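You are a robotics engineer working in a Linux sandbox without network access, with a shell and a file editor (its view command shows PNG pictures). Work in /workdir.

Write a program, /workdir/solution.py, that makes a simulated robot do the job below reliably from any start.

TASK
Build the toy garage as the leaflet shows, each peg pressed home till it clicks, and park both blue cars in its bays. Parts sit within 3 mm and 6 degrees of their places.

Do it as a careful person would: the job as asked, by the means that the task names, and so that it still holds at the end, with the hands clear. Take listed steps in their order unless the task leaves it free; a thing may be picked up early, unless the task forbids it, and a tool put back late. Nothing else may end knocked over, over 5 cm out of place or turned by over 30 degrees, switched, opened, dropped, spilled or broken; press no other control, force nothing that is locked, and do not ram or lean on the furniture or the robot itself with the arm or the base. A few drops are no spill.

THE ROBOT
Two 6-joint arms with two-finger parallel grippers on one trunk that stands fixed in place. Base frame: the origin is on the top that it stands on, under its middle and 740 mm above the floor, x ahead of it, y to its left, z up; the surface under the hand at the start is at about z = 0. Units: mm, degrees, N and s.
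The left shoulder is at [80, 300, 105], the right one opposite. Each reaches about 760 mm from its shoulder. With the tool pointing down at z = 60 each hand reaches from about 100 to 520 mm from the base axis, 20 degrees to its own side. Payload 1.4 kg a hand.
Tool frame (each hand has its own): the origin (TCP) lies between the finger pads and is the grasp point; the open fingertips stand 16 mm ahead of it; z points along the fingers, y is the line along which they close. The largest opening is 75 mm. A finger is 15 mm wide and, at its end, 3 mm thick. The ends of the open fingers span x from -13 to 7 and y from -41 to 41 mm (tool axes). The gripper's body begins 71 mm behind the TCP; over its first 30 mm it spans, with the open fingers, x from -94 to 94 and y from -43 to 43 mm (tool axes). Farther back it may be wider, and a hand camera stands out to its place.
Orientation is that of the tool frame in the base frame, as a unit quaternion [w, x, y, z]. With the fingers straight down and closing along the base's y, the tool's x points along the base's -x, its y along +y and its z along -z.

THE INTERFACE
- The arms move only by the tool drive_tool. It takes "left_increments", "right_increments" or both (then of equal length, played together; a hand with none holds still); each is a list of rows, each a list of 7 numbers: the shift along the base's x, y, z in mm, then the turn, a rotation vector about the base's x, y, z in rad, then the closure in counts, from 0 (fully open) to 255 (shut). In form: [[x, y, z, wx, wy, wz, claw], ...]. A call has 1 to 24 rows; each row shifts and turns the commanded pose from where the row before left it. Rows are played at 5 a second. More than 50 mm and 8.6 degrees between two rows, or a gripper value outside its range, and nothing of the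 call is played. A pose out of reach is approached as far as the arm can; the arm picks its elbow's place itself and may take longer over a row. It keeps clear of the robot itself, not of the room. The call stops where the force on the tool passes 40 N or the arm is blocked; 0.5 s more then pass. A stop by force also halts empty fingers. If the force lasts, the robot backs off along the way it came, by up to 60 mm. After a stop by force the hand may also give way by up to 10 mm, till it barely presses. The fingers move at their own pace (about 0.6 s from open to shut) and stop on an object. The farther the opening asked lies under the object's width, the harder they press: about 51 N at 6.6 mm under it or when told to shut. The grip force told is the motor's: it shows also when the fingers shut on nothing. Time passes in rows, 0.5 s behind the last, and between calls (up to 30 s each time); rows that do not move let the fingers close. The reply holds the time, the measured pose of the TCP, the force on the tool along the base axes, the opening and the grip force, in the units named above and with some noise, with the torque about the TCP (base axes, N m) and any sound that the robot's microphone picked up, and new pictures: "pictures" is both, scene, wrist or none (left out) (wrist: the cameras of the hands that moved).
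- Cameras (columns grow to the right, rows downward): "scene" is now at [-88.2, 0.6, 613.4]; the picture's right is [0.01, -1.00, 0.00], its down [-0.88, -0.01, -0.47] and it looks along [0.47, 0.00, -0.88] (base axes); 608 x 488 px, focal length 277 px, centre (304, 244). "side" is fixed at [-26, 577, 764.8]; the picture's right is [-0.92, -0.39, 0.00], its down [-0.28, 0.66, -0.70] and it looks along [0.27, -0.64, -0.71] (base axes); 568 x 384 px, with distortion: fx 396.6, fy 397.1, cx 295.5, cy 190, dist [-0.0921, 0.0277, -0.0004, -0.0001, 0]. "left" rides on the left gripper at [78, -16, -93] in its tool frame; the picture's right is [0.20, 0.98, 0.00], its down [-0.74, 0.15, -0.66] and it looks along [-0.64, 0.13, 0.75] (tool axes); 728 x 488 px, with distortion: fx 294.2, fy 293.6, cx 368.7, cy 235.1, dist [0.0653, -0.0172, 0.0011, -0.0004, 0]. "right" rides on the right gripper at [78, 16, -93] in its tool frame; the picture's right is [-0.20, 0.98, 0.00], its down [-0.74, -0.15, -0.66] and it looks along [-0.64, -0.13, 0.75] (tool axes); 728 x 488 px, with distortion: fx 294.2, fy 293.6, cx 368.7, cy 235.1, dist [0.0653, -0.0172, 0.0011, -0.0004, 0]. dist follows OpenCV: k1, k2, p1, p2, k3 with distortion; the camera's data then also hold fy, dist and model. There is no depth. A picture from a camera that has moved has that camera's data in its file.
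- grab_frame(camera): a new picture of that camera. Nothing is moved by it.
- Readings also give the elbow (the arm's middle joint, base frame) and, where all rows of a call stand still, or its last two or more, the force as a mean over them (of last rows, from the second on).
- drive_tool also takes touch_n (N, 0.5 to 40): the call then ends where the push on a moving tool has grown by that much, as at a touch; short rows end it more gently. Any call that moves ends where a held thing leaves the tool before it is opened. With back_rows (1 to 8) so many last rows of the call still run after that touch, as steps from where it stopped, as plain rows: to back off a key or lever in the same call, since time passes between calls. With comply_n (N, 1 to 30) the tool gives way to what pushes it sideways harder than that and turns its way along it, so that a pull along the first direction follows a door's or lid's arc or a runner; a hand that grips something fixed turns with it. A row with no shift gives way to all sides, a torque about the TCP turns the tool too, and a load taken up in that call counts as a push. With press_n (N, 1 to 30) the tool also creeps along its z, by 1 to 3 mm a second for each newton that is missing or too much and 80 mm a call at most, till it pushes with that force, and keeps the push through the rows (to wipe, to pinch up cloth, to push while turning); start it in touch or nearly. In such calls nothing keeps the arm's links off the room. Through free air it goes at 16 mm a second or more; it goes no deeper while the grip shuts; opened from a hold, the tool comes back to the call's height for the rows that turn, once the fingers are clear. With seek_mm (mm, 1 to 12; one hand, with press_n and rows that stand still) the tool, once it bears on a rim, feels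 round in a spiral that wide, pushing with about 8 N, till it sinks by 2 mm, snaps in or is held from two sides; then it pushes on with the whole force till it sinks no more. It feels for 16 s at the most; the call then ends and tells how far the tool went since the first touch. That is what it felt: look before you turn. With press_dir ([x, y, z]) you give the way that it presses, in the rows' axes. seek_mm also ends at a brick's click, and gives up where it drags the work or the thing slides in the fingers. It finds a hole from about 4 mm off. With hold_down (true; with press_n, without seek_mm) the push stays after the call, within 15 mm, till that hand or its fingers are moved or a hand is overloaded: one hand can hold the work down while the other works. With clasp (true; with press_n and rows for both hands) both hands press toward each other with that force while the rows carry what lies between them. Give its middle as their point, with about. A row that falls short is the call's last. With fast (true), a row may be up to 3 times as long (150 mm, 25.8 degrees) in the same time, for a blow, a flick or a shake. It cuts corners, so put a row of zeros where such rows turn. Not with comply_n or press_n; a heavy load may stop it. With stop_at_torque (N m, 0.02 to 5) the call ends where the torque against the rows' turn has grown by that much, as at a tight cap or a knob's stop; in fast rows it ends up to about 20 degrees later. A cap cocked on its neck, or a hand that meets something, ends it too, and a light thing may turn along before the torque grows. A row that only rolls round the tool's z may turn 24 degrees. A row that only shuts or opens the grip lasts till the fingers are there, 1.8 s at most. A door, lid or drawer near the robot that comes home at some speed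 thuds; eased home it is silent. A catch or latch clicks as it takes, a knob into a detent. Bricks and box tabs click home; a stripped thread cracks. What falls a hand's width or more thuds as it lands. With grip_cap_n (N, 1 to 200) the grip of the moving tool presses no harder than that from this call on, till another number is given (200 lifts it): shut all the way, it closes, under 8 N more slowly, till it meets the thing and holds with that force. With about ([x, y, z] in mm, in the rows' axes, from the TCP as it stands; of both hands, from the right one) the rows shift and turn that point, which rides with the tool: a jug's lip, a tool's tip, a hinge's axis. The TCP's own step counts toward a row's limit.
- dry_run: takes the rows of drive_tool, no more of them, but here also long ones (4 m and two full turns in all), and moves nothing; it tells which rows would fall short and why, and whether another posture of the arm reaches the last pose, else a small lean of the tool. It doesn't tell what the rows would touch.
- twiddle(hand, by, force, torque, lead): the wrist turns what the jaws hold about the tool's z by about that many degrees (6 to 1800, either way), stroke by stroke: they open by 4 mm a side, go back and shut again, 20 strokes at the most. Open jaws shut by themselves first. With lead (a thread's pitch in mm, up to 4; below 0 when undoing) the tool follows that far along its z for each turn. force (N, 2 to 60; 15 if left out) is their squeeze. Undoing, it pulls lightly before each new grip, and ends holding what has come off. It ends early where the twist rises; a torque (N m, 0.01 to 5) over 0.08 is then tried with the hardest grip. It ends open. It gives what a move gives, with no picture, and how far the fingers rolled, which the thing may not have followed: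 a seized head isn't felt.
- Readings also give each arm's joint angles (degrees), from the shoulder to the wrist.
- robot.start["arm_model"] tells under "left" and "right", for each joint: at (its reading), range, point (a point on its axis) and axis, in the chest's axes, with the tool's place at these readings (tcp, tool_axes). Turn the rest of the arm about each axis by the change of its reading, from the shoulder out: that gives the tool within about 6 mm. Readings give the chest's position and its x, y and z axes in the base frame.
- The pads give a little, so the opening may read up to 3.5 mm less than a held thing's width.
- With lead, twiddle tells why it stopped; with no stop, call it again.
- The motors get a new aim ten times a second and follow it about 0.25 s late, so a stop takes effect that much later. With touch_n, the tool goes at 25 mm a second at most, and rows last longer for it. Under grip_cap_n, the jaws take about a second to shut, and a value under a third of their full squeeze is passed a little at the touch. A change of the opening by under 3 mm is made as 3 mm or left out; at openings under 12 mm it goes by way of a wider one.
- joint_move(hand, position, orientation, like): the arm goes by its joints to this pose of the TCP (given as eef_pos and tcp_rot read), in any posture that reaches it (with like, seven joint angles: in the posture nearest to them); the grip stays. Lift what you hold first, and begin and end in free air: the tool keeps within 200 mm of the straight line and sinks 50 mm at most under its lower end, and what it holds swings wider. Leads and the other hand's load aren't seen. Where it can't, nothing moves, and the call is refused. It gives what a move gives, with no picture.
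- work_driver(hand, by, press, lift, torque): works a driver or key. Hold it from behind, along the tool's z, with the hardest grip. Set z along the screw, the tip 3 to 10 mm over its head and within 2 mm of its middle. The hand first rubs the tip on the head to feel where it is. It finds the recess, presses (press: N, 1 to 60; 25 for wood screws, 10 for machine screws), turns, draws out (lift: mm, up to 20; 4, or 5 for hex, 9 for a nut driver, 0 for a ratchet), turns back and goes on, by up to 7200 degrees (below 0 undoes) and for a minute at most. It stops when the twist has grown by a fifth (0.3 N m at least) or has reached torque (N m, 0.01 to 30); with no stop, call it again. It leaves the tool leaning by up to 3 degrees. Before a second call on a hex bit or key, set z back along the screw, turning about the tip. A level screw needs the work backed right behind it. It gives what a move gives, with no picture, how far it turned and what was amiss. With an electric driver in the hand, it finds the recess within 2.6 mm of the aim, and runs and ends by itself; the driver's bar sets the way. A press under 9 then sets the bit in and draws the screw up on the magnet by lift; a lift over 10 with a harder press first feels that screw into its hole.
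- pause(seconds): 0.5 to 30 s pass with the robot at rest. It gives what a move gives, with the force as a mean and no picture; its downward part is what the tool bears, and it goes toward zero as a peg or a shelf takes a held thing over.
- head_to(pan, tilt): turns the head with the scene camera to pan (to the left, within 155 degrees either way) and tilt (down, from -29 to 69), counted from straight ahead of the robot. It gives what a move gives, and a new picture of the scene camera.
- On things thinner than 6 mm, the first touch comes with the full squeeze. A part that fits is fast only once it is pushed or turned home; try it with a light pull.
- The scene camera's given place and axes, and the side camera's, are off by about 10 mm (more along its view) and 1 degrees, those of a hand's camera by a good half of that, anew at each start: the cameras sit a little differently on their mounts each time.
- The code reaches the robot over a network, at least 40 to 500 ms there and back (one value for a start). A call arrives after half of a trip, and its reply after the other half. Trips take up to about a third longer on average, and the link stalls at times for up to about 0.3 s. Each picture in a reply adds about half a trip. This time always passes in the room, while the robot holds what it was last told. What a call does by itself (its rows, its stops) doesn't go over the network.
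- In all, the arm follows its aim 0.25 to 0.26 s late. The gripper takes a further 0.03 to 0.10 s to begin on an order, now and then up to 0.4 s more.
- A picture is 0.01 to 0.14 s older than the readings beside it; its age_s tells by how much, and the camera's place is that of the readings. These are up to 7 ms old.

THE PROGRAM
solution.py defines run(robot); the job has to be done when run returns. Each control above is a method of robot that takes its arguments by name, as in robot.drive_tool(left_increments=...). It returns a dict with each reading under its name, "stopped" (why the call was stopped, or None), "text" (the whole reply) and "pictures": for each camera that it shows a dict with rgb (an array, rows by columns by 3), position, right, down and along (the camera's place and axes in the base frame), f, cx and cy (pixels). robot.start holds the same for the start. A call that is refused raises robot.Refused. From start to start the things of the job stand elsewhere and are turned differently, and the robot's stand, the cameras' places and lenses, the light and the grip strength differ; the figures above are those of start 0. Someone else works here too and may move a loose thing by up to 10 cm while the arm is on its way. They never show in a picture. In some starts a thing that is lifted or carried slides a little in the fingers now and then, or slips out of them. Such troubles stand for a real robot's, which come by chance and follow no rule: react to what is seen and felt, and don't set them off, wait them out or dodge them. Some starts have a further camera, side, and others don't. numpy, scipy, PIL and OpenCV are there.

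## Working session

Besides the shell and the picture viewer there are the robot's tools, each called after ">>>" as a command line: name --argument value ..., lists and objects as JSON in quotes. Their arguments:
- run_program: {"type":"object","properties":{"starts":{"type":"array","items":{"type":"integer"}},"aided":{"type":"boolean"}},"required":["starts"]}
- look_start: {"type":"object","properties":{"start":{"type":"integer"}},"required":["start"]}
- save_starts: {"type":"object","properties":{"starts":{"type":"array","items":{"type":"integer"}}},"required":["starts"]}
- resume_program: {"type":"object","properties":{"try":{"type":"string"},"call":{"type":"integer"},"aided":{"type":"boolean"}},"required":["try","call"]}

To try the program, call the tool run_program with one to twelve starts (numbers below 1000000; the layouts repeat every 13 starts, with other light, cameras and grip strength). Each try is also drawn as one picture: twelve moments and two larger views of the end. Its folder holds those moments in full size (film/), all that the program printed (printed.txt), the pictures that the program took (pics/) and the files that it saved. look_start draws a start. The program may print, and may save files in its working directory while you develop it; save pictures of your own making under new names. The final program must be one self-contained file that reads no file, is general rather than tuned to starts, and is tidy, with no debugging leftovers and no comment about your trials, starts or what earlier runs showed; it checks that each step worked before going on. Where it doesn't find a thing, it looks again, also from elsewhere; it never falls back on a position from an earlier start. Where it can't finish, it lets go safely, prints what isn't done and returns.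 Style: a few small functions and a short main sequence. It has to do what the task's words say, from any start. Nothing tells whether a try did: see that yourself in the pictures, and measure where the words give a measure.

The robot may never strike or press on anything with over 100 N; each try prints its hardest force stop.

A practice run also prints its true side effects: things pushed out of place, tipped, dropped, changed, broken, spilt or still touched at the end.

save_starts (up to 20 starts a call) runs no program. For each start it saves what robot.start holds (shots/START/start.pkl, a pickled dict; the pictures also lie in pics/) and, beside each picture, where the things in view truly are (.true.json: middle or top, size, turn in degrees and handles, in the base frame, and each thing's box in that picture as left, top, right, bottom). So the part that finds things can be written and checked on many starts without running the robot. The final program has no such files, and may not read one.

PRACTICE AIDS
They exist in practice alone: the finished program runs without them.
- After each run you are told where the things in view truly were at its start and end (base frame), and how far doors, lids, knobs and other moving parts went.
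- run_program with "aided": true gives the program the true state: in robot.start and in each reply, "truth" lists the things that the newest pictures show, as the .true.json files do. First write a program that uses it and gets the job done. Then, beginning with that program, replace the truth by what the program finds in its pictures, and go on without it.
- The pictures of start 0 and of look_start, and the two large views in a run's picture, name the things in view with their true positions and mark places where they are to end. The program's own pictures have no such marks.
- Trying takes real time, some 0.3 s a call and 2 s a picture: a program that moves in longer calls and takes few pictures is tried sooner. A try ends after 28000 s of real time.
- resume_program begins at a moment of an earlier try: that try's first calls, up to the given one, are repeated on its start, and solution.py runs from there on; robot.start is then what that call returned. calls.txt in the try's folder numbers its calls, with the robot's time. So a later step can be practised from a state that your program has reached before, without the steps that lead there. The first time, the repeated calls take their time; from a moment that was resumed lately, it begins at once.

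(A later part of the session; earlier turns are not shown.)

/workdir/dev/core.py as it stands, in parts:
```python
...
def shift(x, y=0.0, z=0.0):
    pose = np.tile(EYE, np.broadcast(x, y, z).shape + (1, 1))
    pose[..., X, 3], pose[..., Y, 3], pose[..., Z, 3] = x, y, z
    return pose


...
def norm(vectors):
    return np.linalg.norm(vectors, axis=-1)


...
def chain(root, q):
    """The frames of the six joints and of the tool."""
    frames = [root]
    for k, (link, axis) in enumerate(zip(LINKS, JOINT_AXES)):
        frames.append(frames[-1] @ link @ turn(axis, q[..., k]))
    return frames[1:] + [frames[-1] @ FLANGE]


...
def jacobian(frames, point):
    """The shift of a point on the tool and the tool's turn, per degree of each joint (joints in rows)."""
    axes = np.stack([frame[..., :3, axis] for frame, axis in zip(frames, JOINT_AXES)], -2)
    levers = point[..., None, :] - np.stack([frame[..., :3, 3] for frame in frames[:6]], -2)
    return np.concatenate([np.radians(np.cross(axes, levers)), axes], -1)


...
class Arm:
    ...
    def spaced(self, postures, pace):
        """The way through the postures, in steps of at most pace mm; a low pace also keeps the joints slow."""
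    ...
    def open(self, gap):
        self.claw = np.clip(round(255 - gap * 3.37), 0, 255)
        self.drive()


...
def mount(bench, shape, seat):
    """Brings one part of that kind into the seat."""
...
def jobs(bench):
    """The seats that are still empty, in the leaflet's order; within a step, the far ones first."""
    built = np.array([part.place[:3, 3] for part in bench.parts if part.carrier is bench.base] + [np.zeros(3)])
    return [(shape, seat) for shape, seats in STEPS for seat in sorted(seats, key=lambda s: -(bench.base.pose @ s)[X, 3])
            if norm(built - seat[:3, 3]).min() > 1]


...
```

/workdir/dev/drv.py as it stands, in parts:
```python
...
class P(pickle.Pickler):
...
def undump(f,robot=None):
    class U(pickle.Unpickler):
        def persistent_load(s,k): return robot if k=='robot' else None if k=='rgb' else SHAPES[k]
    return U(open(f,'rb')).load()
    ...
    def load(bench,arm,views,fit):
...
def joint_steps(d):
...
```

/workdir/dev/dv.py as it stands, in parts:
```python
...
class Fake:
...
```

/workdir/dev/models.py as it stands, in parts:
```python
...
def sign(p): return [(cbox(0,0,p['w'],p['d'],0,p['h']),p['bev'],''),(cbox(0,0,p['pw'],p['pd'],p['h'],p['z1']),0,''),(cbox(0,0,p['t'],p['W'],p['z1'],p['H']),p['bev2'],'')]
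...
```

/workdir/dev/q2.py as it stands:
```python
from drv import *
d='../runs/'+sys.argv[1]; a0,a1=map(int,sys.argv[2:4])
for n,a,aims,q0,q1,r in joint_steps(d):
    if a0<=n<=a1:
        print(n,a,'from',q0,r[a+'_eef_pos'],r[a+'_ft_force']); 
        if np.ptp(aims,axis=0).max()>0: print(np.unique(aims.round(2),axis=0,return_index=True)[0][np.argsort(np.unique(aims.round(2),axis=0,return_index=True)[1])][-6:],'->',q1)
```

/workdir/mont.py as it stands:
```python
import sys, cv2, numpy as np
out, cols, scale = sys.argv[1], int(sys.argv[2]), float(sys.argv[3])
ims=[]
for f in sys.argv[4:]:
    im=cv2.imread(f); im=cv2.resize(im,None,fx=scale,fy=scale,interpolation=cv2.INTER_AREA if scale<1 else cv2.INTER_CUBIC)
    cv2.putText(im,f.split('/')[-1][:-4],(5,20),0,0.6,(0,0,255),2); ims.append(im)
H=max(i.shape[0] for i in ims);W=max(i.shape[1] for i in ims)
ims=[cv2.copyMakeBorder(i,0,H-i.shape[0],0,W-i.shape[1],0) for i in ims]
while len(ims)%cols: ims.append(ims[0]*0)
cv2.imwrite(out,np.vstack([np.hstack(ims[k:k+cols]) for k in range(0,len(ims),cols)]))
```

```bash
cd /workdir; sed -n '/== checkpoint.*deck/,/== checkpoint.*ramp/p' runs/023_start16/out.txt | grep -v track | cut -c1-190 | head -90
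```

```text
== checkpoint 571 deck cpu 75 clock 890.1
pick deck [375.02 494.32  25.4 ] left 21 [ 0.    0.26 -0.96]
  open 40.3 23
    [575] look left [ 1.2  -0.01  0.8  -0.33 -0.24 -0.12] deck:0.61/214 tray:0.88/43
  line [-2.02  2.37  1.1   0.51 -0.9  -0.05] [ 0.3 -0.6  0.9]
    [578] look left [-1.2   1.52 -0.43  0.41  0.24  0.08] deck:0.61/195 tray:0.94/32
  line [-2.17  1.13  1.23  0.05 -0.41 -0.01] [0.  0.1 1. ]
  at grasp [ 0.05  0.01  0.19  0.21  0.3  -0.95] [-0.2  0.5 -0.1]
  gap 9.3 10 [-1.1  0.4 -0.2]
    [589] load left 0.72 slid [ 0.17 -0.1  -0.91 -0.04 -0.09  0.16] truth-mine [ 1.2  -0.81 -1.99] tilt 1/1
  direct left [3.16]
seat left [-0.25  0.07 -0.97] [   2.52    0.1    23.73    0.23 -164.91    0.03]
  watcher 344 [ 112.44 -277.73  104.95] 0.95
    [595] look right [ 3.28  1.16 -1.02  0.04  0.08  0.35] base:0.95/66 pillar:0.94/34 pillar:0.92/116 pillar:1.00/40 pump:1.00/33 pump:0.81/145
    [595] load left 0.89 slid [-2.75 -1.02 -0.68 -0.12 -0.06 -0.27] truth-mine [-0.72  1.02  0.18] tilt 9/9
  off [ 4.61 -0.55 35.1 ] [-2.91 -8.24 -0.24]
    [598] look right [-0.67 -1.37  0.64 -0.33  0.19  0.08] base:0.98/49 pillar:0.00/0 pillar:0.91/11 pillar:0.96/92 pillar:1.00/14 pump:0.00/0 pump:0.74/58
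    [598] load left 0.90 slid [-3.26 -0.68 -1.6   0.21 -0.21 -0.39] truth-mine [-1.03  1.96 -1.34] tilt 3/3
  off [ 1.55 -0.22 15.5 ] [-1.29 -2.43  0.3 ]
  aimed [0. 0.] [-0.36  0.04 13.55] [-0.68 -0.43 -0.03]
  pecked [-0.62 -0.14 12.15] [-0.1  0.7  6.6]
  jiggled [ 2.7  -1.9   6.02] [0.3 0.  0.1]
  down [1.98 0.08 2.5 ] [ 4.4 -1.1  4.5]
  press 6 [ 3.2  -0.42  1.49] [ 1.1 -0.7  4.9]
  press 12 [ 3.99 -0.69 -0.11] [ 1.8 -0.1  9.6]
    [613] look right [-0.29  1.17 -0.77  0.21 -0.29 -0.15] base:1.00/37 pillar:0.00/0 pillar:0.78/9 pillar:0.95/87 pillar:0.88/8 pump:0.00/0 pump:0.43/14
    [613] load left 0.87 slid [-3.51 -2.39 -2.65  0.4   0.73 -0.82] truth-mine [-2.58  1.82 -2.16] tilt 0/0
  off [ 1.26 -2.31  2.31] [0.03 0.2  0.46]
    [616] look right [ 0.36 -0.65  1.33 -0.19 -0.04  0.15] base:0.96/48 pillar:0.00/0 pillar:0.20/10 pillar:1.00/95 pillar:1.00/8 pump:0.00/0 pump:0.67/54
    [616] load left 0.89 slid [-2.87 -1.37 -1.25  0.32  0.88 -0.37] truth-mine [-1.88  1.04 -1.4 ] tilt 2/2
  off [ 3.11 -1.46 15.55] [-0.52 -1.44  0.41]
  aimed [0.   0.18] [ 0.25 -0.13 14.92] [-0.31 -0.49 -0.05]
  pecked [-0.48  0.12 12.47] [-1.1  1.3  6.6]
  jiggled [-0.45 -0.09 12.8 ] [-2.2  1.2  5.8]
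    [624] look right [ 1.24  0.04 -0.76  0.04 -0.1   0.33] base:1.00/45 pillar:0.00/0 pillar:0.00/0 pillar:1.00/94 pillar:0.00/0 pump:0.00/0 pump:0.53/30
    [624] load left 0.90 slid [-3.34 -1.17 -2.18  0.67  0.91 -0.12] truth-mine [-2.76  0.89 -1.42] tilt 1/1
  off [ 0.45 -0.53 13.57] [-0.22  1.41 -0.21]
    [627] look right [-0.78  0.65  0.25  0.07 -0.   -0.24] base:1.00/49 pillar:0.00/0 pillar:0.10/10 pillar:0.98/99 pillar:1.00/10 pump:0.00/0 pump:0.77/57
    [627] load left 0.89 slid [-2.59 -1.14 -1.25  0.44  0.9  -0.21] truth-mine [-2.07  1.64 -0.58] tilt 2/1
  off [ 0.02 -0.16 15.74] [-0.77 -1.01 -0.34]
  aimed [-0.39  0.44] [-0.6   0.77 14.46] [-0.16 -0.46  0.06]
  pecked [-2.38  1.73 13.21] [-1.9  0.9  5.3]
  jiggled [-2.49  1.49 13.56] [-0.8  1.4  6.4]
    [634] look right [ 0.21 -0.37  0.02 -0.05  0.03  0.04] base:1.00/44 pillar:0.00/0 pillar:0.00/0 pillar:1.00/95 pillar:1.00/8 pump:0.00/0 pump:0.64/33
    [634] load left 0.88 slid [-2.69 -0.98 -2.21  0.5   0.61 -0.28] truth-mine [-2.43  1.16 -1.3 ] tilt 1/1
  off [-1.93  1.42 14.45] [0.42 1.26 0.23]
    [637] look right [-0.18  0.12  0.33  0.   -0.02 -0.06] base:1.00/47 pillar:0.00/0 pillar:0.00/0 pillar:0.97/97 pillar:1.00/11 pump:0.00/0 pump:0.80/54
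    [637] load left 0.89 slid [-2.75 -0.85 -1.3   0.36  0.77 -0.37] truth-mine [-2.22  1.28 -0.78] tilt 1/1
  off [-0.73  1.25 14.93] [-0.2  -1.03  0.32]
  aimed [-0.19  0.48] [-0.5   0.71 14.38] [-0.37 -0.65  0.01]
  pecked [-2.45  2.06 13.12] [-1.2  1.   6.4]
  jiggled [-2.6   1.86 13.78] [-0.5  0.5  4.5]
    [642] look right [ 0.02 -0.1  -0.24  0.04 -0.01  0.01] base:0.98/44 pillar:0.00/0 pillar:0.00/0 pillar:0.98/97 pillar:1.00/7 pump:0.00/0 pump:0.72/32
    [642] load left 0.89 slid [-2.67 -0.83 -2.11  0.34  0.55 -0.35] truth-mine [-1.94  0.9  -1.42] tilt 1/1
  off [-2.32  1.81 14.57] [ 0.43  1.3  -0.06]
    [645] look right [ 0.22  0.03  0.22 -0.03 -0.05  0.11] base:0.98/47 pillar:0.00/0 pillar:0.00/0 pillar:0.98/98 pillar:1.00/10 pump:0.00/0 pump:0.69/58
    [645] load left 0.89 slid [-2.86 -0.79 -1.36  0.22  0.71 -0.4 ] truth-mine [-2.59  0.84 -1.6 ] tilt 2/2
  off [ 1.84  0.54 15.75] [-0.36 -1.5   0.02]
  aimed [ 0.24 -1.42] [ 0.79 -1.26 14.15] [ 0.16 -0.3   0.  ]
  pecked [ 1.13 -1.44  6.05] [-0.3  0.5 -1.2]
  down [ 0.58 -1.    2.65] [ 2.9 -3.   4. ]
  press 6 [ 2.25 -1.2   1.43] [ 1.7 -1.2  5.6]
  press 12 [ 2.88 -1.27 -0.36] [1.7 0.  9. ]
    [656] look right [-1.13  0.16 -1.23  0.04  0.16 -0.25] base:0.97/36 pillar:0.00/0 pillar:1.00/8 pillar:0.98/87 pillar:0.75/8 pump:0.00/0 pump:0.50/12
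    [656] load left 0.89 slid [-4.45 -2.76 -2.9   0.29  1.24 -0.58] truth-mine [-2.23  2.63 -2.35] tilt 0/0
  off [ 1.69 -2.98  2.5 ] [-0.    0.18  0.04]
    [659] look right [ 1.34  0.01  0.57 -0.   -0.18  0.29] base:0.98/46 pillar:0.00/0 pillar:0.00/0 pillar:1.00/95 pillar:1.00/8 pump:0.00/0 pump:0.82/51
    [659] load left 0.88 slid [-3.73 -1.8  -1.74  0.02  1.59 -0.38] truth-mine [-1.8   1.75 -1.01] tilt 1/1
  off [ 1.72 -2.06 16.16] [-0.16 -0.87  0.12]
  aimed [ 0.24 -1.42] [ 0.   -1.33 15.08] [-0.06 -0.51 -0.02]
  pecked [-0.48 -1.31 12.2 ] [-0.9  0.1  7. ]
  jiggled [-0.28 -2.38 11.98] [-0.4  0.9  3.7]
    [666] look right [ 0.94 -0.05 -0.48  0.09  0.02  0.12] base:1.00/42 pillar:0.00/0 pillar:0.00/0 pillar:0.99/91 pillar:0.00/0 pump:0.00/0 pump:0.57/21
    [666] load left 0.90 slid [-3.98 -1.38 -2.62  0.86  1.47 -0.2 ] truth-mine [-3.06  1.74 -1.6 ] tilt 1/2
  off [ 0.46 -2.53 12.76] [-0.77  1.64 -0.39]
the deck does not go home
== checkpoint 673 deck cpu 81 clock 1033.3
  direct left [1.84]
seat left [-0.22  0.08 -0.97] [  -1.89    1.43   23.06   -0.45 -166.47   -1.21]
  watcher 298 [  78.57 -240.79  100.68] 0.925
    [678] look right [ 1.06  1.75 -1.14  0.14  0.15  0.07] base:0.92/83 pillar:0.64/14 pillar:0.99/116 pump:0.97/33 pump:0.81/151
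    [678] load left 0.86 slid [-2.2  -0.93 -2.65  0.39  0.79 -0.31] truth-mine [-1.77  1.77 -0.96] tilt 8/8
  off [ 2.84 -2.63 41.21] [-3.13 -6.94 -0.47]
    [681] look right [ 2.54  0.63 -0.32  0.4  -0.69  0.52] base:0.93/57 pillar:0.00/0 pillar:0.99/93 pump:0.00/0 pump:0.50/34
    [681] load left 0.89 slid [-4.04 -1.88 -3.45  0.34  1.86 -0.39] truth-mine [-3.65  3.13 -2.85] tilt 0/1
  off [-0.2  -0.83 16.  ] [0.36 0.56 0.66]
  aimed [-0. -0.] [ 0.07 -0.04 16.1 ] [ 0.28  0.53 -0.1 ]
  pecked [-0.8  -0.01 15.  ] [-0.8  0.   7.7]
  jiggled [-0.81 -0.21 15.85] [-2.2  0.6  7. ]
    [688] look right [ 0.24 -0.17 -0.22 -0.05 -0.09  0.15] base:0.96/56 pillar:0.00/0 pillar:0.98/96 pump:0.00/0 pump:0.75/28
```

```bash
cd /workdir/runs/023_start16; python ../../mont.py /workdir/tmp/m.png 2 1 v0595.jpg v0613.jpg v0681.jpg h0613.jpg
```

```text
(no output)
```

View /workdir/tmp/m.png

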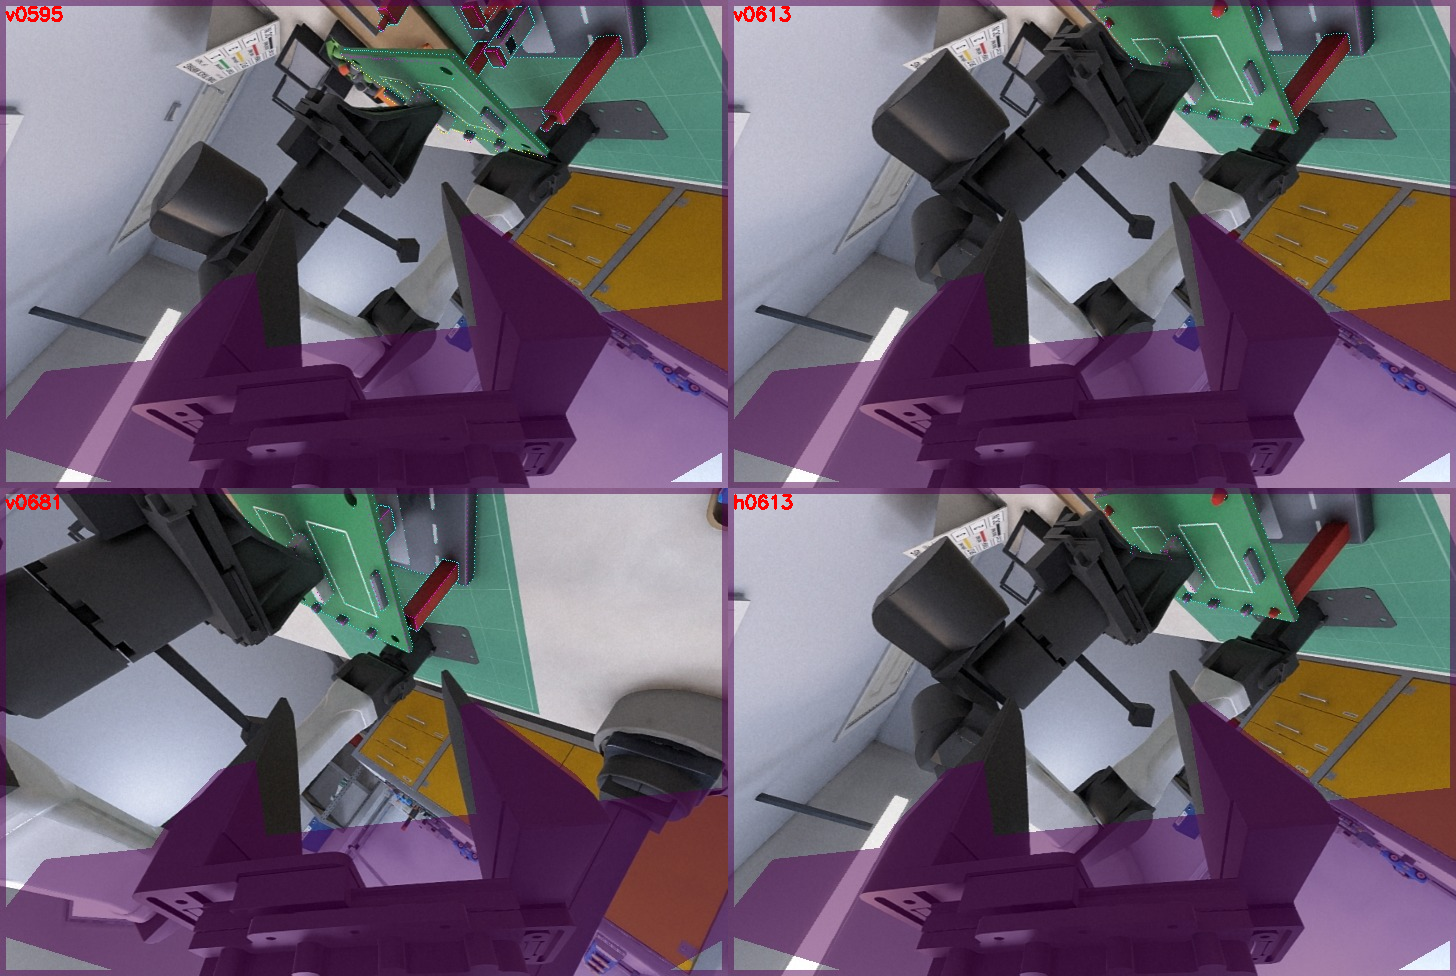

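```bash
cd /workdir; sed -n '/== checkpoint.*deck/,$p' runs/023_start24/out.txt | grep -v "track\|aimed\|  press\|  line\|  open" | cut -c1-150 | sed 's/pump:[0-9./]*//g' | head -75
```

```text
== checkpoint 473 deck cpu 70 clock 778.1
pick deck [401.82  89.11  25.36] right 24 [-0.    0.5  -0.86]
    [477] look right [ 0.88 -0.04 -0.1  -0.07  0.33 -0.19] deck:0.72/280 tray:0.98/41
    [480] look right [ 0.08 -0.43  0.23 -0.05 -0.07  0.03] deck:0.66/256 tray:0.97/34
  at grasp [-0.02 -0.4   0.1   0.32  0.13  0.37] [-0.8 -1.9 -0.1]
  gap 9.4 10 [ 0.  -2.2  0.2]
    [487] load right 0.77 slid [ 0.27 -0.11  0.94 -0.29 -0.56 -0.28] truth-mine [ 0.88 -1.47  0.36] tilt 1/0
  direct right [inf]
  via 14.000791774298623 16.01879893962389
hand over 10 [ 48.11  12.94  78.06  38.16  17.83 -81.7 ]
    [490] load right 0.76 slid [ 0.22 -0.09  1.02 -0.26 -0.53 -0.21] truth-mine [-0.19 -1.52 -1.77] tilt 43/43
    [494] look left [-1.5   0.24  0.54 -0.34  0.9   0.21] deck:0.99/116
    [497] look left [-0.14 -0.66 -0.38  0.19 -0.09 -0.17] deck:0.99/157
  at grasp [ 0.21 -0.7  -0.39  0.16  0.36 -0.25] [-1.7  1.4 -0.1]
  gap 9.2 10 [-0.6 -0.9  1.1]
    [509] load left 0.96 slid [ 0.21  0.16  0.22 -0.04 -0.27  0.11] truth-mine [-0.07 -1.25 -1.9 ] tilt 42/43
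  direct left [inf]
  via 6.585594474325141 8.32822102106117
hand over 21 [-43.83   6.84 109.84   6.03 -42.89  33.74]
    [512] load left 0.96 slid [ 0.19  0.06  0.29 -0.01 -0.27  0.01] truth-mine [ 0.8  -2.48 -1.23] tilt 25/25
    [516] look right [-0.02 -1.94  1.39 -0.23 -0.21  0.29] deck:0.61/219
    [519] look right [-0.11 -0.39  0.35 -0.12  0.03 -0.02] deck:0.57/207
  at grasp [-0.03  0.3   0.05 -0.15 -0.05 -0.21] [ 0.  -0.2  0.7]
  gap 9.4 10 [-0.7 -1.  -0.2]
    [530] load right 0.69 slid [ 0.14  0.29 -0.28  0.01 -0.14  0.09] truth-mine [-0.82 -1.71  0.47] tilt 25/25
  direct right [0.8]
seat right [-0.04 -0.26 -0.97] [   2.65   -0.29   24.35    0.12 -164.86   -0.03]
  watcher 122 [-224.49  100.54   85.24] 0.925
    [542] look left [-0.49  0.22 -0.09 -0.33  0.16  0.37] base:0.95/96 pillar:0.81/42 pillar:0.94/32 pillar:0.00/0 
    [542] load right 0.80 slid [-1.89  0.1   0.21 -0.49 -0.09 -0.2 ] truth-mine [ 0.05 -2.28 -1.53] tilt 3/3
  off [ 1.55  0.1  38.7 ] [ 2.23 -1.7   0.64]
    [545] look left [-0.47 -0.7  -1.58  0.12  0.06 -0.17] base:0.93/68 pillar:0.00/0 pillar:0.82/22 pillar:0.00/0 
    [545] load right 0.86 slid [-0.82  1.68 -1.31  0.13 -0.1  -0.02] truth-mine [ 0.45 -3.97 -2.81] tilt 1/1
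  off [-0.38  1.55 16.97] [ 0.18 -0.73 -0.28]
  pecked [ 0.29 -0.54 14.9 ] [-3.  -0.1  7.3]
  jiggled [ 0.6  -0.85 15.12] [-1.6 -0.6  6.8]
    [550] look left [-0.03 -0.04  0.04  0.02 -0.05  0.  ] base:0.94/70 pillar:0.00/0 pillar:0.89/19 pillar:0.00/0 
    [550] load right 0.86 slid [-0.91  1.47 -1.74  1.61 -0.87  0.33] truth-mine [ 0.23 -3.92 -2.3 ] tilt 1/1
  off [ 1.57 -0.45 15.45] [-0.99  0.05  0.03]
    [552] look left [ 0.15  0.26  0.12 -0.04 -0.03  0.07] base:0.93/67 pillar:0.00/0 pillar:0.92/26 pillar:0.00/0 
    [552] load right 0.85 slid [-1.32  0.54 -1.11  1.21 -1.12  0.35] truth-mine [ 0.62 -3.46 -2.58] tilt 0/0
  off [ 5.04  1.25 17.73] [-0.33 -0.33 -0.05]
  pecked [ 0.01  0.69 15.13] [-2.7  0.3  7.6]
  jiggled [ 3.58 -0.78 15.26] [-1.5  0.6  6.4]
    [561] look left [-0.91 -0.86 -2.21  0.21  0.12 -0.32] base:0.91/69 pillar:0.00/0 pillar:0.90/21 pillar:0.00/0 
    [561] load right 0.86 slid [-0.81  2.85 -3.42  1.73 -1.05  0.75] truth-mine [-0.11 -5.53 -4.53] tilt 1/2
  off [ 0.91 -0.07 17.69] [-1.94  0.59 -1.02]
    [563] look left [-0.02 -0.13 -0.19  0.01  0.02 -0.01] base:0.93/69 pillar:0.00/0 pillar:0.95/22 pillar:0.00/0 
    [563] load right 0.86 slid [-0.7   3.41 -3.4   1.94 -1.43  0.79] truth-mine [ 0.21 -6.76 -4.93] tilt 1/2
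  off [ 0.73 -0.16 18.09] [-1.65  0.21 -1.01]
  pecked [ 0.78 -0.74 16.86] [-3.1  0.9  9.2]
  jiggled [ 2.88 -2.57 17.11] [-2.2  0.8  7.9]
    [568] look left [ 0.29  0.07  1.03 -0.19 -0.01  0.22] base:0.93/71 pillar:0.00/0 pillar:0.96/24 pillar:0.00/0 
    [568] load right 0.80 slid [-0.47  3.22 -2.94  1.91 -3.31  0.94] truth-mine [ 0.03 -4.66 -4.46] tilt 0/3
  off [ 3.56 -2.37 16.62] [-2.25  1.7  -0.83]
    [571] look left [ 0.31  0.    0.23  0.02  0.03 -0.01] base:0.93/69 pillar:0.00/0 pillar:0.88/26 pillar:0.00/0 
    [571] load right 0.85 slid [-0.29  2.35 -2.13  1.92 -4.75  0.66] truth-mine [ 0.71 -3.46 -3.62] tilt 1/1
  off [ 4.86 -2.87 16.78] [-0.52  0.64 -0.68]
  pecked [ 0.93 -1.3  16.8 ] [-3.8 -0.1  8.2]
  jiggled [ 3.6  -2.67 16.84] [-2.2  0.3  6.6]
    [580] look left [ 0.13 -0.2  -0.17  0.02 -0.01  0.01] base:0.93/70 pillar:0.00/0 pillar:0.92/24 pillar:0.00/0 
    [580] load right 0.87 slid [ 0.15  2.22 -2.03  2.52 -6.01  1.07] truth-mine [ 0.4  -4.44 -3.68] tilt 1/2
  off [ 3.96 -2.65 16.83] [-1.68  0.5   0.06]
    [583] look left [ 0.14  0.11  0.16 -0.03  0.03  0.03] base:0.93/70 pillar:0.00/0 pillar:0.83/24 pillar:0.00/0 
    [583] load right 0.87 slid [-0.5   2.24 -1.35  1.48 -6.54  0.62] truth-mine [ 0.03 -3.81 -2.78] tilt 0/0
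  off [ 4.73 -2.09 15.93] [-0.23 -0.02  0.17]
  pecked [ 0.88 -1.16 15.32] [-1.5  0.1  7.9]
  jiggled [ 2.15 -2.29 15.93] [-0.9 -0.5  4.6]
    [592] look left [ 0.26  0.2  -0.03  0.01 -0.06  0.03] base:0.93/70 pillar:0.00/0 pillar:0.95/19 pillar:0.00/0 
    [592] load right 0.87 slid [-0.1   2.34 -1.75  1.91 -7.2   0.62] truth-mine [-0.06 -4.29 -3.27] tilt 1/1
  off [ 2.22 -2.19 16.42] [-1.42  0.28  0.14]
    [595] look left [-0.1  -0.16 -0.12 -0.01  0.04 -0.01] base:0.93/70 pillar:0.00/0 pillar:0.96/23 pillar:0.00/0 
    [595] load right 0.87 slid [-0.38  2.53 -1.45  1.36 -7.28  0.5 ] truth-mine [-0.08 -4.32 -3.5 ] tilt 1/1
  off [ 2.36 -1.97 16.65] [-0.37 -0.63  0.1 ]
  pecked [ 0.07 -0.8  15.88] [-2.4  0.9  8.8]
```

```bash
cd /workdir; grep -n "checkpoint\|^the\|^a " runs/023_start16/out.txt | sed -n '12,24p'; awk '/checkpoint.*lamp/{c++} c>=2' runs/023_start16/out.txt | grep -v "track" | cut -c1-170 | head -40
```

```text
605:the deck does not go home
606:== checkpoint 840 deck cpu 91 clock 1264.3
684:the deck does not go home
685:== checkpoint 925 deck cpu 95 clock 1374.6
706:== checkpoint 945 ramp cpu 97 clock 1399.2
743:the left hand has met something
744:== checkpoint 1012 ramp cpu 103 clock 1507.6
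793:== checkpoint 1080 sign cpu 108 clock 1604.9
851:== checkpoint 1166 lamp cpu 115 clock 1733.8
881:== checkpoint 1205 lamp cpu 118 clock 1789.8
896:the left arm cannot go that way
897:== checkpoint 1230 lamp cpu 124 clock 1826.8
900:the left arm cannot go that way
== checkpoint 1205 lamp cpu 118 clock 1789.8
pick lamp [398.43 -72.28  37.95] left 190 [ 0.27  0.   -0.96]
  open 45.1 27
    [1210] look left [-1.01  1.72  3.25 -0.47  0.46 -0.07] railing:0.98/125 lamp:1.00/107 tray:0.74/47
  line [ 2.48 -1.79  4.07  0.46 -0.26 -0.06] [-1.2 -0.1 -0.1]
    [1213] look left [ 0.07 -1.1   0.04  0.03 -0.04  0.04] railing:0.88/127 lamp:0.82/106 tray:0.73/37
  line [ 1.67 -2.7   1.72  0.42  0.08 -0.01] [ 0.5 -1.2  0.6]
  at grasp [ 1.62  0.83 -0.57 -0.78 -0.59  0.09] [-1.4  2.7  0. ]
  gap 13.1 14 [-1.5  2.1  0.8]
    [1226] load left 0.80 slid [-3.45 -0.22  0.07 -0.87  0.01  0.23] truth-mine [2.38 1.91 0.26] tilt 2/2
  direct left [  inf 11.1    inf  1.52]
seat left [-0.09 -0.24 -0.97] [ -6.46   0.21  22.76  -0.16 164.99  -1.29]
the left arm cannot go that way
== checkpoint 1230 lamp cpu 124 clock 1826.8
  direct left [  inf 14.43   inf  1.9 ]
seat left [-0.09 -0.24 -0.97] [ -6.46   0.21  22.76  -0.16 164.99  -1.29]
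the left arm cannot go that way
== checkpoint 1234 lamp cpu 126 clock 1833.4
  direct left [  inf 14.86   inf  2.33]
seat left [-0.09 -0.24 -0.97] [ -6.46   0.21  22.76  -0.16 164.99  -1.29]
the left arm cannot go that way
== checkpoint 1238 lamp cpu 126 clock 1837.5
  direct left [  inf 15.37   inf  2.85]
seat left [-0.09 -0.24 -0.97] [ -6.46   0.21  22.76  -0.16 164.99  -1.29]
the left arm cannot go that way
== checkpoint 1242 lamp cpu 126 clock 1841.3
  direct left [  inf 15.99   inf  3.47]
seat left [-0.09 -0.24 -0.97] [ -6.46   0.21  22.76  -0.16 164.99  -1.29]
the left arm cannot go that way
== checkpoint 1246 lamp cpu 126 clock 1846.6
  direct left [  inf 17.64   inf  5.11]
seat left [-0.09 -0.24 -0.97] [ -6.46   0.21  22.76  -0.16 164.99  -1.29]
the left arm cannot go that way
== checkpoint 1248 lamp cpu 126 clock 1848.0
  direct left [  inf 20.87   inf  8.35]
  via inf inf
seat left [-0.09 -0.24 -0.97] [ -6.46   0.21  22.76  -0.16 164.99  -1.29]
the left arm cannot go that way
== checkpoint 1250 lamp cpu 127 clock 1849.8
  direct left [  inf 25.7    inf 13.17]
```

```bash
cd /workdir/dev; cat > ../tmp/k.py <<'E'
import sys; sys.path.insert(0,'/workdir/dev')
from drv import *
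for d,ns in (('023_start16',(1227,1228,1229,1230,1231,1232,1233,1234)),):
    log=pickle.load(open(f'/workdir/runs/{d}/log.pkl','rb'))
    for n in ns:
        name,k,r=log[n]; print(n,name,r['text'][:600] if name=='dry_run' else (r['left_joint angles'],r['left_eef_pos']))
for s in (14,15,16,17,18,19,21,22,24,25):
    log=pickle.load(open(f'/workdir/runs/023_start{s}/log.pkl','rb'))
    for n,(name,k,r) in enumerate(log):
        if name=='dry_run' and 'fall short' in r['text'] and (s!=16): print(s,n,r['text'][:700])
E
python ../tmp/k.py
```

```text
1227 dry_run left hand would fall short: row 18 (row 18: joint 4 at its end (1 is at the shoulder); short by 3.0 mm and 1.0 degrees; no clear posture reaches the last pose from here; it does with the tool turned by [6.0, -13.0, 3.0] degrees about the base axes)
1228 drive_tool ([49.9, 55.8, 0.0, 35.4, 76.3, 102.6, 44.3], [391.1, -83.1, 64.3])
1229 dry_run every row is in reach
1230 drive_tool ([50.0, 57.5, 0.0, 33.7, 81.7, 102.6, 44.2], [378.7, -69.3, 57.1])
1231 dry_run left hand would fall short: row 17 (row 17: joint 4 at its end (1 is at the shoulder); short by 6.0 mm and 2.0 degrees; no clear posture reaches the last pose from here; it does with the tool turned by [6.0, -13.0, 3.0] degrees about the base axes)
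1232 drive_tool ([50.0, 57.5, 0.0, 33.6, 81.7, 102.6, 44.2], [378.6, -69.4, 57.0])
1233 dry_run every row is in reach
1234 drive_tool ([50.0, 51.0, 0.0, 41.9, 76.3, 102.7, 44.3], [378.7, -69.1, 74.4])
19 594 right hand would fall short: row 20, 21, 22, 24 (row 20: the arm would meet the other arm; short by 8.0 mm and 1.0 degrees; no clear posture reaches the last pose from here; it does with the tool turned by [13.0, -4.0, 6.0] degrees about the base axes)
```

```bash
cd /workdir/dev; cat > ../tmp/k.py <<'E'
import sys; sys.path.insert(0,'/workdir/dev')
from drv import *
log=pickle.load(open(f'/workdir/runs/023_start16/log.pkl','rb'))
print([ (j['range']) for j in log[0][2]['arm_model']['left']['joints']] if 'joints' in log[0][2]['arm_model']['left'] else log[0][2]['arm_model']['left'])
bench=undump('/workdir/runs/023_start16/cp1230.pkl',Fake(None)); arm=bench.arms[0]
print(arm.q,arm.aim,arm.sag,arm.rubbing,arm.errors)
def drive(self,aims=(),still=1,**o):
    way = self.spaced([self.aim, *np.clip(np.reshape(aims, (-1, 6)), JOINT_LOW - 2.7, JOINT_HIGH + 2.7)], 45)
    print(way[:26].round(1)); raise SystemExit
Arm.drive=drive
mount(bench,*jobs(bench)[0])
E
python ../tmp/k.py; python q2.py ../runs/023_start16 1215 1231 2>&1 | tail -12 | cut -c1-220
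```

```text
{'at': [0.49, 24.65, 0.0, 76.18, 79.34, 89.21, 0.8], 'range': [[-148.0, 173.0], [-88.0, 118.0], [0.0, 0.0], [2.0, 175.0], [-88.0, 88.0], [2.0, 178.0], [-118.0, 118.0]], 'point': [[60.0, 300.0, -40.9], [80.0, 299.8, 0.0], [80.0, 299.8, 0.0], [190.1, 298.9, 240.0], [442.0, 296.7, 252.9], [481.3, 296.4, 178.8], [441.7, 296.2, 143.6]], 'axis': [[0.0, 0.0, -1.0], [0.0086, 1.0, 0.0], [0.0, 0.0, 0.0], [0.0086, 1.0, 0.0], [0.0086, 1.0, 0.0], [1.0, -0.0086, -0.0029], [0.0031, 0.0138, 0.9999]], 'slides': [False, False, False, False, False, False, False], 'tcp': [397.3, 294.2, 12.7], 'tool_axes': [[-1.0, -0.0053, 0.0031], [-0.0053, 0.9999, -0.0138], [-0.0031, -0.0138, -0.9999]]}
[-49.96  57.51  33.59  81.75  12.62 -44.23] [-50.38  62.91  25.3   86.71  12.48 -44.93] [-0.68  3.03 -6.08  3.54 -0.13 -0.64] [0.6  0.65 0.77 0.65 0.76 0.7 ] [ 3.3   7.21 -0.02 -0.04 -1.12  0.    0.14  0.75  0.54  0.89 -0.43 -3.84 -0.25 -0.01 -0.13  0.08 -0.09 -0.  ]
  direct left [  inf 14.43   inf  1.9 ]
seat left [-0.09 -0.24 -0.97] [ -6.46   0.21  22.76  -0.16 164.99  -1.29]
[[-50.4  62.9  25.3  86.7  12.5 -44.9]
 [-50.5  60.9  27.5  85.3  12.5 -45. ]
 [-48.5  53.1  34.6  84.4   9.8 -36. ]
 [-47.2  47.4  40.3  84.3   7.8 -27.9]
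 [-46.   41.7  46.   84.2   5.9 -19.8]
 [-44.7  36.   51.7  84.1   3.9 -11.7]
 [-43.5  30.3  57.5  83.9   1.9  -3.6]
 [-42.2  24.7  63.2  83.8  -0.    4.5]
 [-41.   19.   68.9  83.7  -2.   12.6]
 [-39.7  13.3  74.6  83.6  -3.9  20.8]
 [-38.5   7.7  80.3  83.4  -5.9  28.9]
 [-37.2   2.   86.   83.3  -7.9  37. ]
 [-36.   -3.7  91.8  83.2  -9.8  45.1]
 [-34.7  -9.3  97.5  83.1 -11.8  53.2]
 [-33.5 -15.  103.2  83.  -13.7  61.3]
 [-32.2 -20.7 108.9  82.8 -15.7  69.5]
 [-33.  -22.6 110.9  86.3 -14.9  73.6]
 [-33.  -24.6 112.9  87.7 -14.9  77.8]]
 [-50.36  60.52  27.75  80.37  12.43 -44.89]
 [-50.36  60.84  26.61  81.19  12.43 -44.88]] -> [-49.87  55.72  35.57  76.23  12.62 -44.28]
1226 left from [-49.87  55.72  35.57  76.23  12.62 -44.28] [391.0, -82.9, 64.2] [-3.0, 3.2, -0.8]
1228 left from [-49.88  55.7   35.59  76.24  12.62 -44.29] [391.1, -83.1, 64.3] [-1.7, 2.5, -1.5]
[[-50.36  60.84  26.61  81.19  12.43 -44.88]] -> [-49.88  55.71  35.55  76.22  12.62 -44.3 ]
1230 left from [-49.88  55.71  35.55  76.22  12.62 -44.3 ] [378.7, -69.3, 57.1] [-1.1, 2.5, 0.5]
[[-50.4   61.27  25.3   82.97  12.48 -44.92]
 [-50.39  61.67  25.3   83.83  12.48 -44.92]
 [-50.39  62.07  25.3   84.69  12.48 -44.92]
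 [-50.39  62.35  25.3   85.36  12.48 -44.93]
 [-50.38  62.63  25.3   86.04  12.48 -44.93]
 [-50.38  62.91  25.3   86.71  12.48 -44.93]] -> [-49.96  57.51  33.59  81.75  12.62 -44.23]
```

```bash
cd /workdir/dev; cat > ../tmp/k.py <<'E'
import sys; sys.path.insert(0,'/workdir/dev')
from drv import *
for s in (14,16,17,18,21,25):
  st=joint_steps(f'/workdir/runs/023_start{s}')
  for nm,side in (('left',1),('right',-1)):
    foot=shift(60,300*side,0); A=[];B=[];Q=[]
    for n,name,aims,q0,q1,r in st:
        if name==nm and len(aims)>4 and abs(aims[-1]-aims[-3]).max()<1e-6 and norm(np.array(r[nm+'_ft_force']))<3.5:
            d=aims[-1]-aims[max(0,len(aims)-7)]
            if abs(d).max()<1: continue
            h=np.sign(d)*(abs(d)>0.5); fr=chain(foot,q1); J=jacobian(fr,fr[-1][:3,3]).T
            Ji=np.linalg.inv(J)[:,:3]
            A.append(np.c_[Ji,np.eye(6),np.diag(h)]); B.append(aims[-1]-q1); Q.append(q1)
    A=np.array(A);B=np.array(B);Q=np.array(Q)
    x=np.linalg.lstsq(A.reshape(-1,15),B.ravel(),rcond=None)[0]; res=B-A@x
    x0=np.linalg.lstsq(A[...,3:].reshape(-1,12),B.ravel(),rcond=None)[0]; res0=B-A[...,3:]@x0
    print(s,nm,len(A),'offset',x[:3],'sag',x[3:9],'rms',res.std(0),'without',res0.std(0),'minJ3',Q[:,2].min().round())
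E
python ../tmp/k.py
```

```text
14 left 201 offset [-0.88 -1.26 -0.1 ] sag [ 0.01 -0.01 -0.22 -0.05  0.09  0.02] rms [0.3  0.57 0.56 0.52 0.52 0.4 ] without [0.35 0.59 0.59 0.56 0.56 0.41] minJ3 36.0
14 right 60 offset [-0.38  0.99 -0.2 ] sag [-0.08  0.09 -0.19 -0.13  0.05  0.05] rms [0.26 0.69 0.5  0.42 0.39 0.29] without [0.28 0.69 0.51 0.45 0.41 0.3 ] minJ3 49.0
16 left 289 offset [-0.32 -2.75  3.94] sag [ 0.15  0.16  0.66 -0.78  0.11  0.2 ] rms [0.35 0.63 0.81 0.71 0.46 0.5 ] without [0.38 0.66 1.06 0.78 0.43 0.53] minJ3 34.0
16 right 86 offset [-0.63  1.09  1.65] sag [ 0.01  0.11 -0.1  -0.2  -0.04 -0.  ] rms [0.26 0.55 0.52 0.45 0.4  0.31] without [0.3  0.57 0.52 0.47 0.44 0.33] minJ3 50.0
17 left 222 offset [0.8  0.4  0.82] sag [-0.07 -0.06 -0.08 -0.14  0.12 -0.23] rms [0.22 0.58 0.58 0.51 0.45 0.32] without [0.24 0.59 0.6  0.52 0.45 0.32] minJ3 29.0
17 right 74 offset [-0.02  0.42 -1.85] sag [-0.    0.06 -0.48  0.15  0.03  0.04] rms [0.28 0.61 0.48 0.54 0.41 0.33] without [0.28 0.62 0.49 0.59 0.42 0.34] minJ3 60.0
18 left 316 offset [ 0.23 -4.18 -2.28] sag [ 0.17 -0.02 -0.3   0.05 -0.02  0.34] rms [0.36 0.68 0.5  0.44 0.4  0.32] without [0.4  0.87 0.95 0.65 0.45 0.39] minJ3 34.0
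18 right 115 offset [ 1.56 -0.46  1.16] sag [ 0.23 -0.44  0.38 -0.67 -0.37  0.19] rms [0.28 0.74 0.54 0.63 0.6  0.31] without [0.27 0.81 0.53 0.71 0.59 0.31] minJ3 49.0
21 left 234 offset [-0.22 -2.29 -1.33] sag [ 0.07  0.08 -0.61  0.19  0.02  0.07] rms [0.36 0.64 0.6  0.57 0.42 0.43] without [0.42 0.68 0.68 0.64 0.51 0.4 ] minJ3 39.0
21 right 72 offset [ 1.21 -0.88 -0.58] sag [ 0.17  0.06 -0.33  0.04 -0.02  0.19] rms [0.17 0.57 0.36 0.61 0.34 0.32] without [0.17 0.59 0.4  0.61 0.35 0.35] minJ3 48.0
25 left 47 offset [ 0.19  0.15 -0.58] sag [ 0.03  0.1  -0.37  0.13 -0.03  0.1 ] rms [0.29 0.34 0.52 0.5  0.47 0.35] without [0.28 0.34 0.53 0.5  0.46 0.35] minJ3 54.0
25 right 324 offset [0.14 1.5  6.06] sag [-0.03 -0.07  1.07 -1.38  0.13 -0.13] rms [0.34 0.71 0.61 0.52 0.43 0.37] without [0.34 0.79 0.78 0.56 0.43 0.36] minJ3 45.0
```

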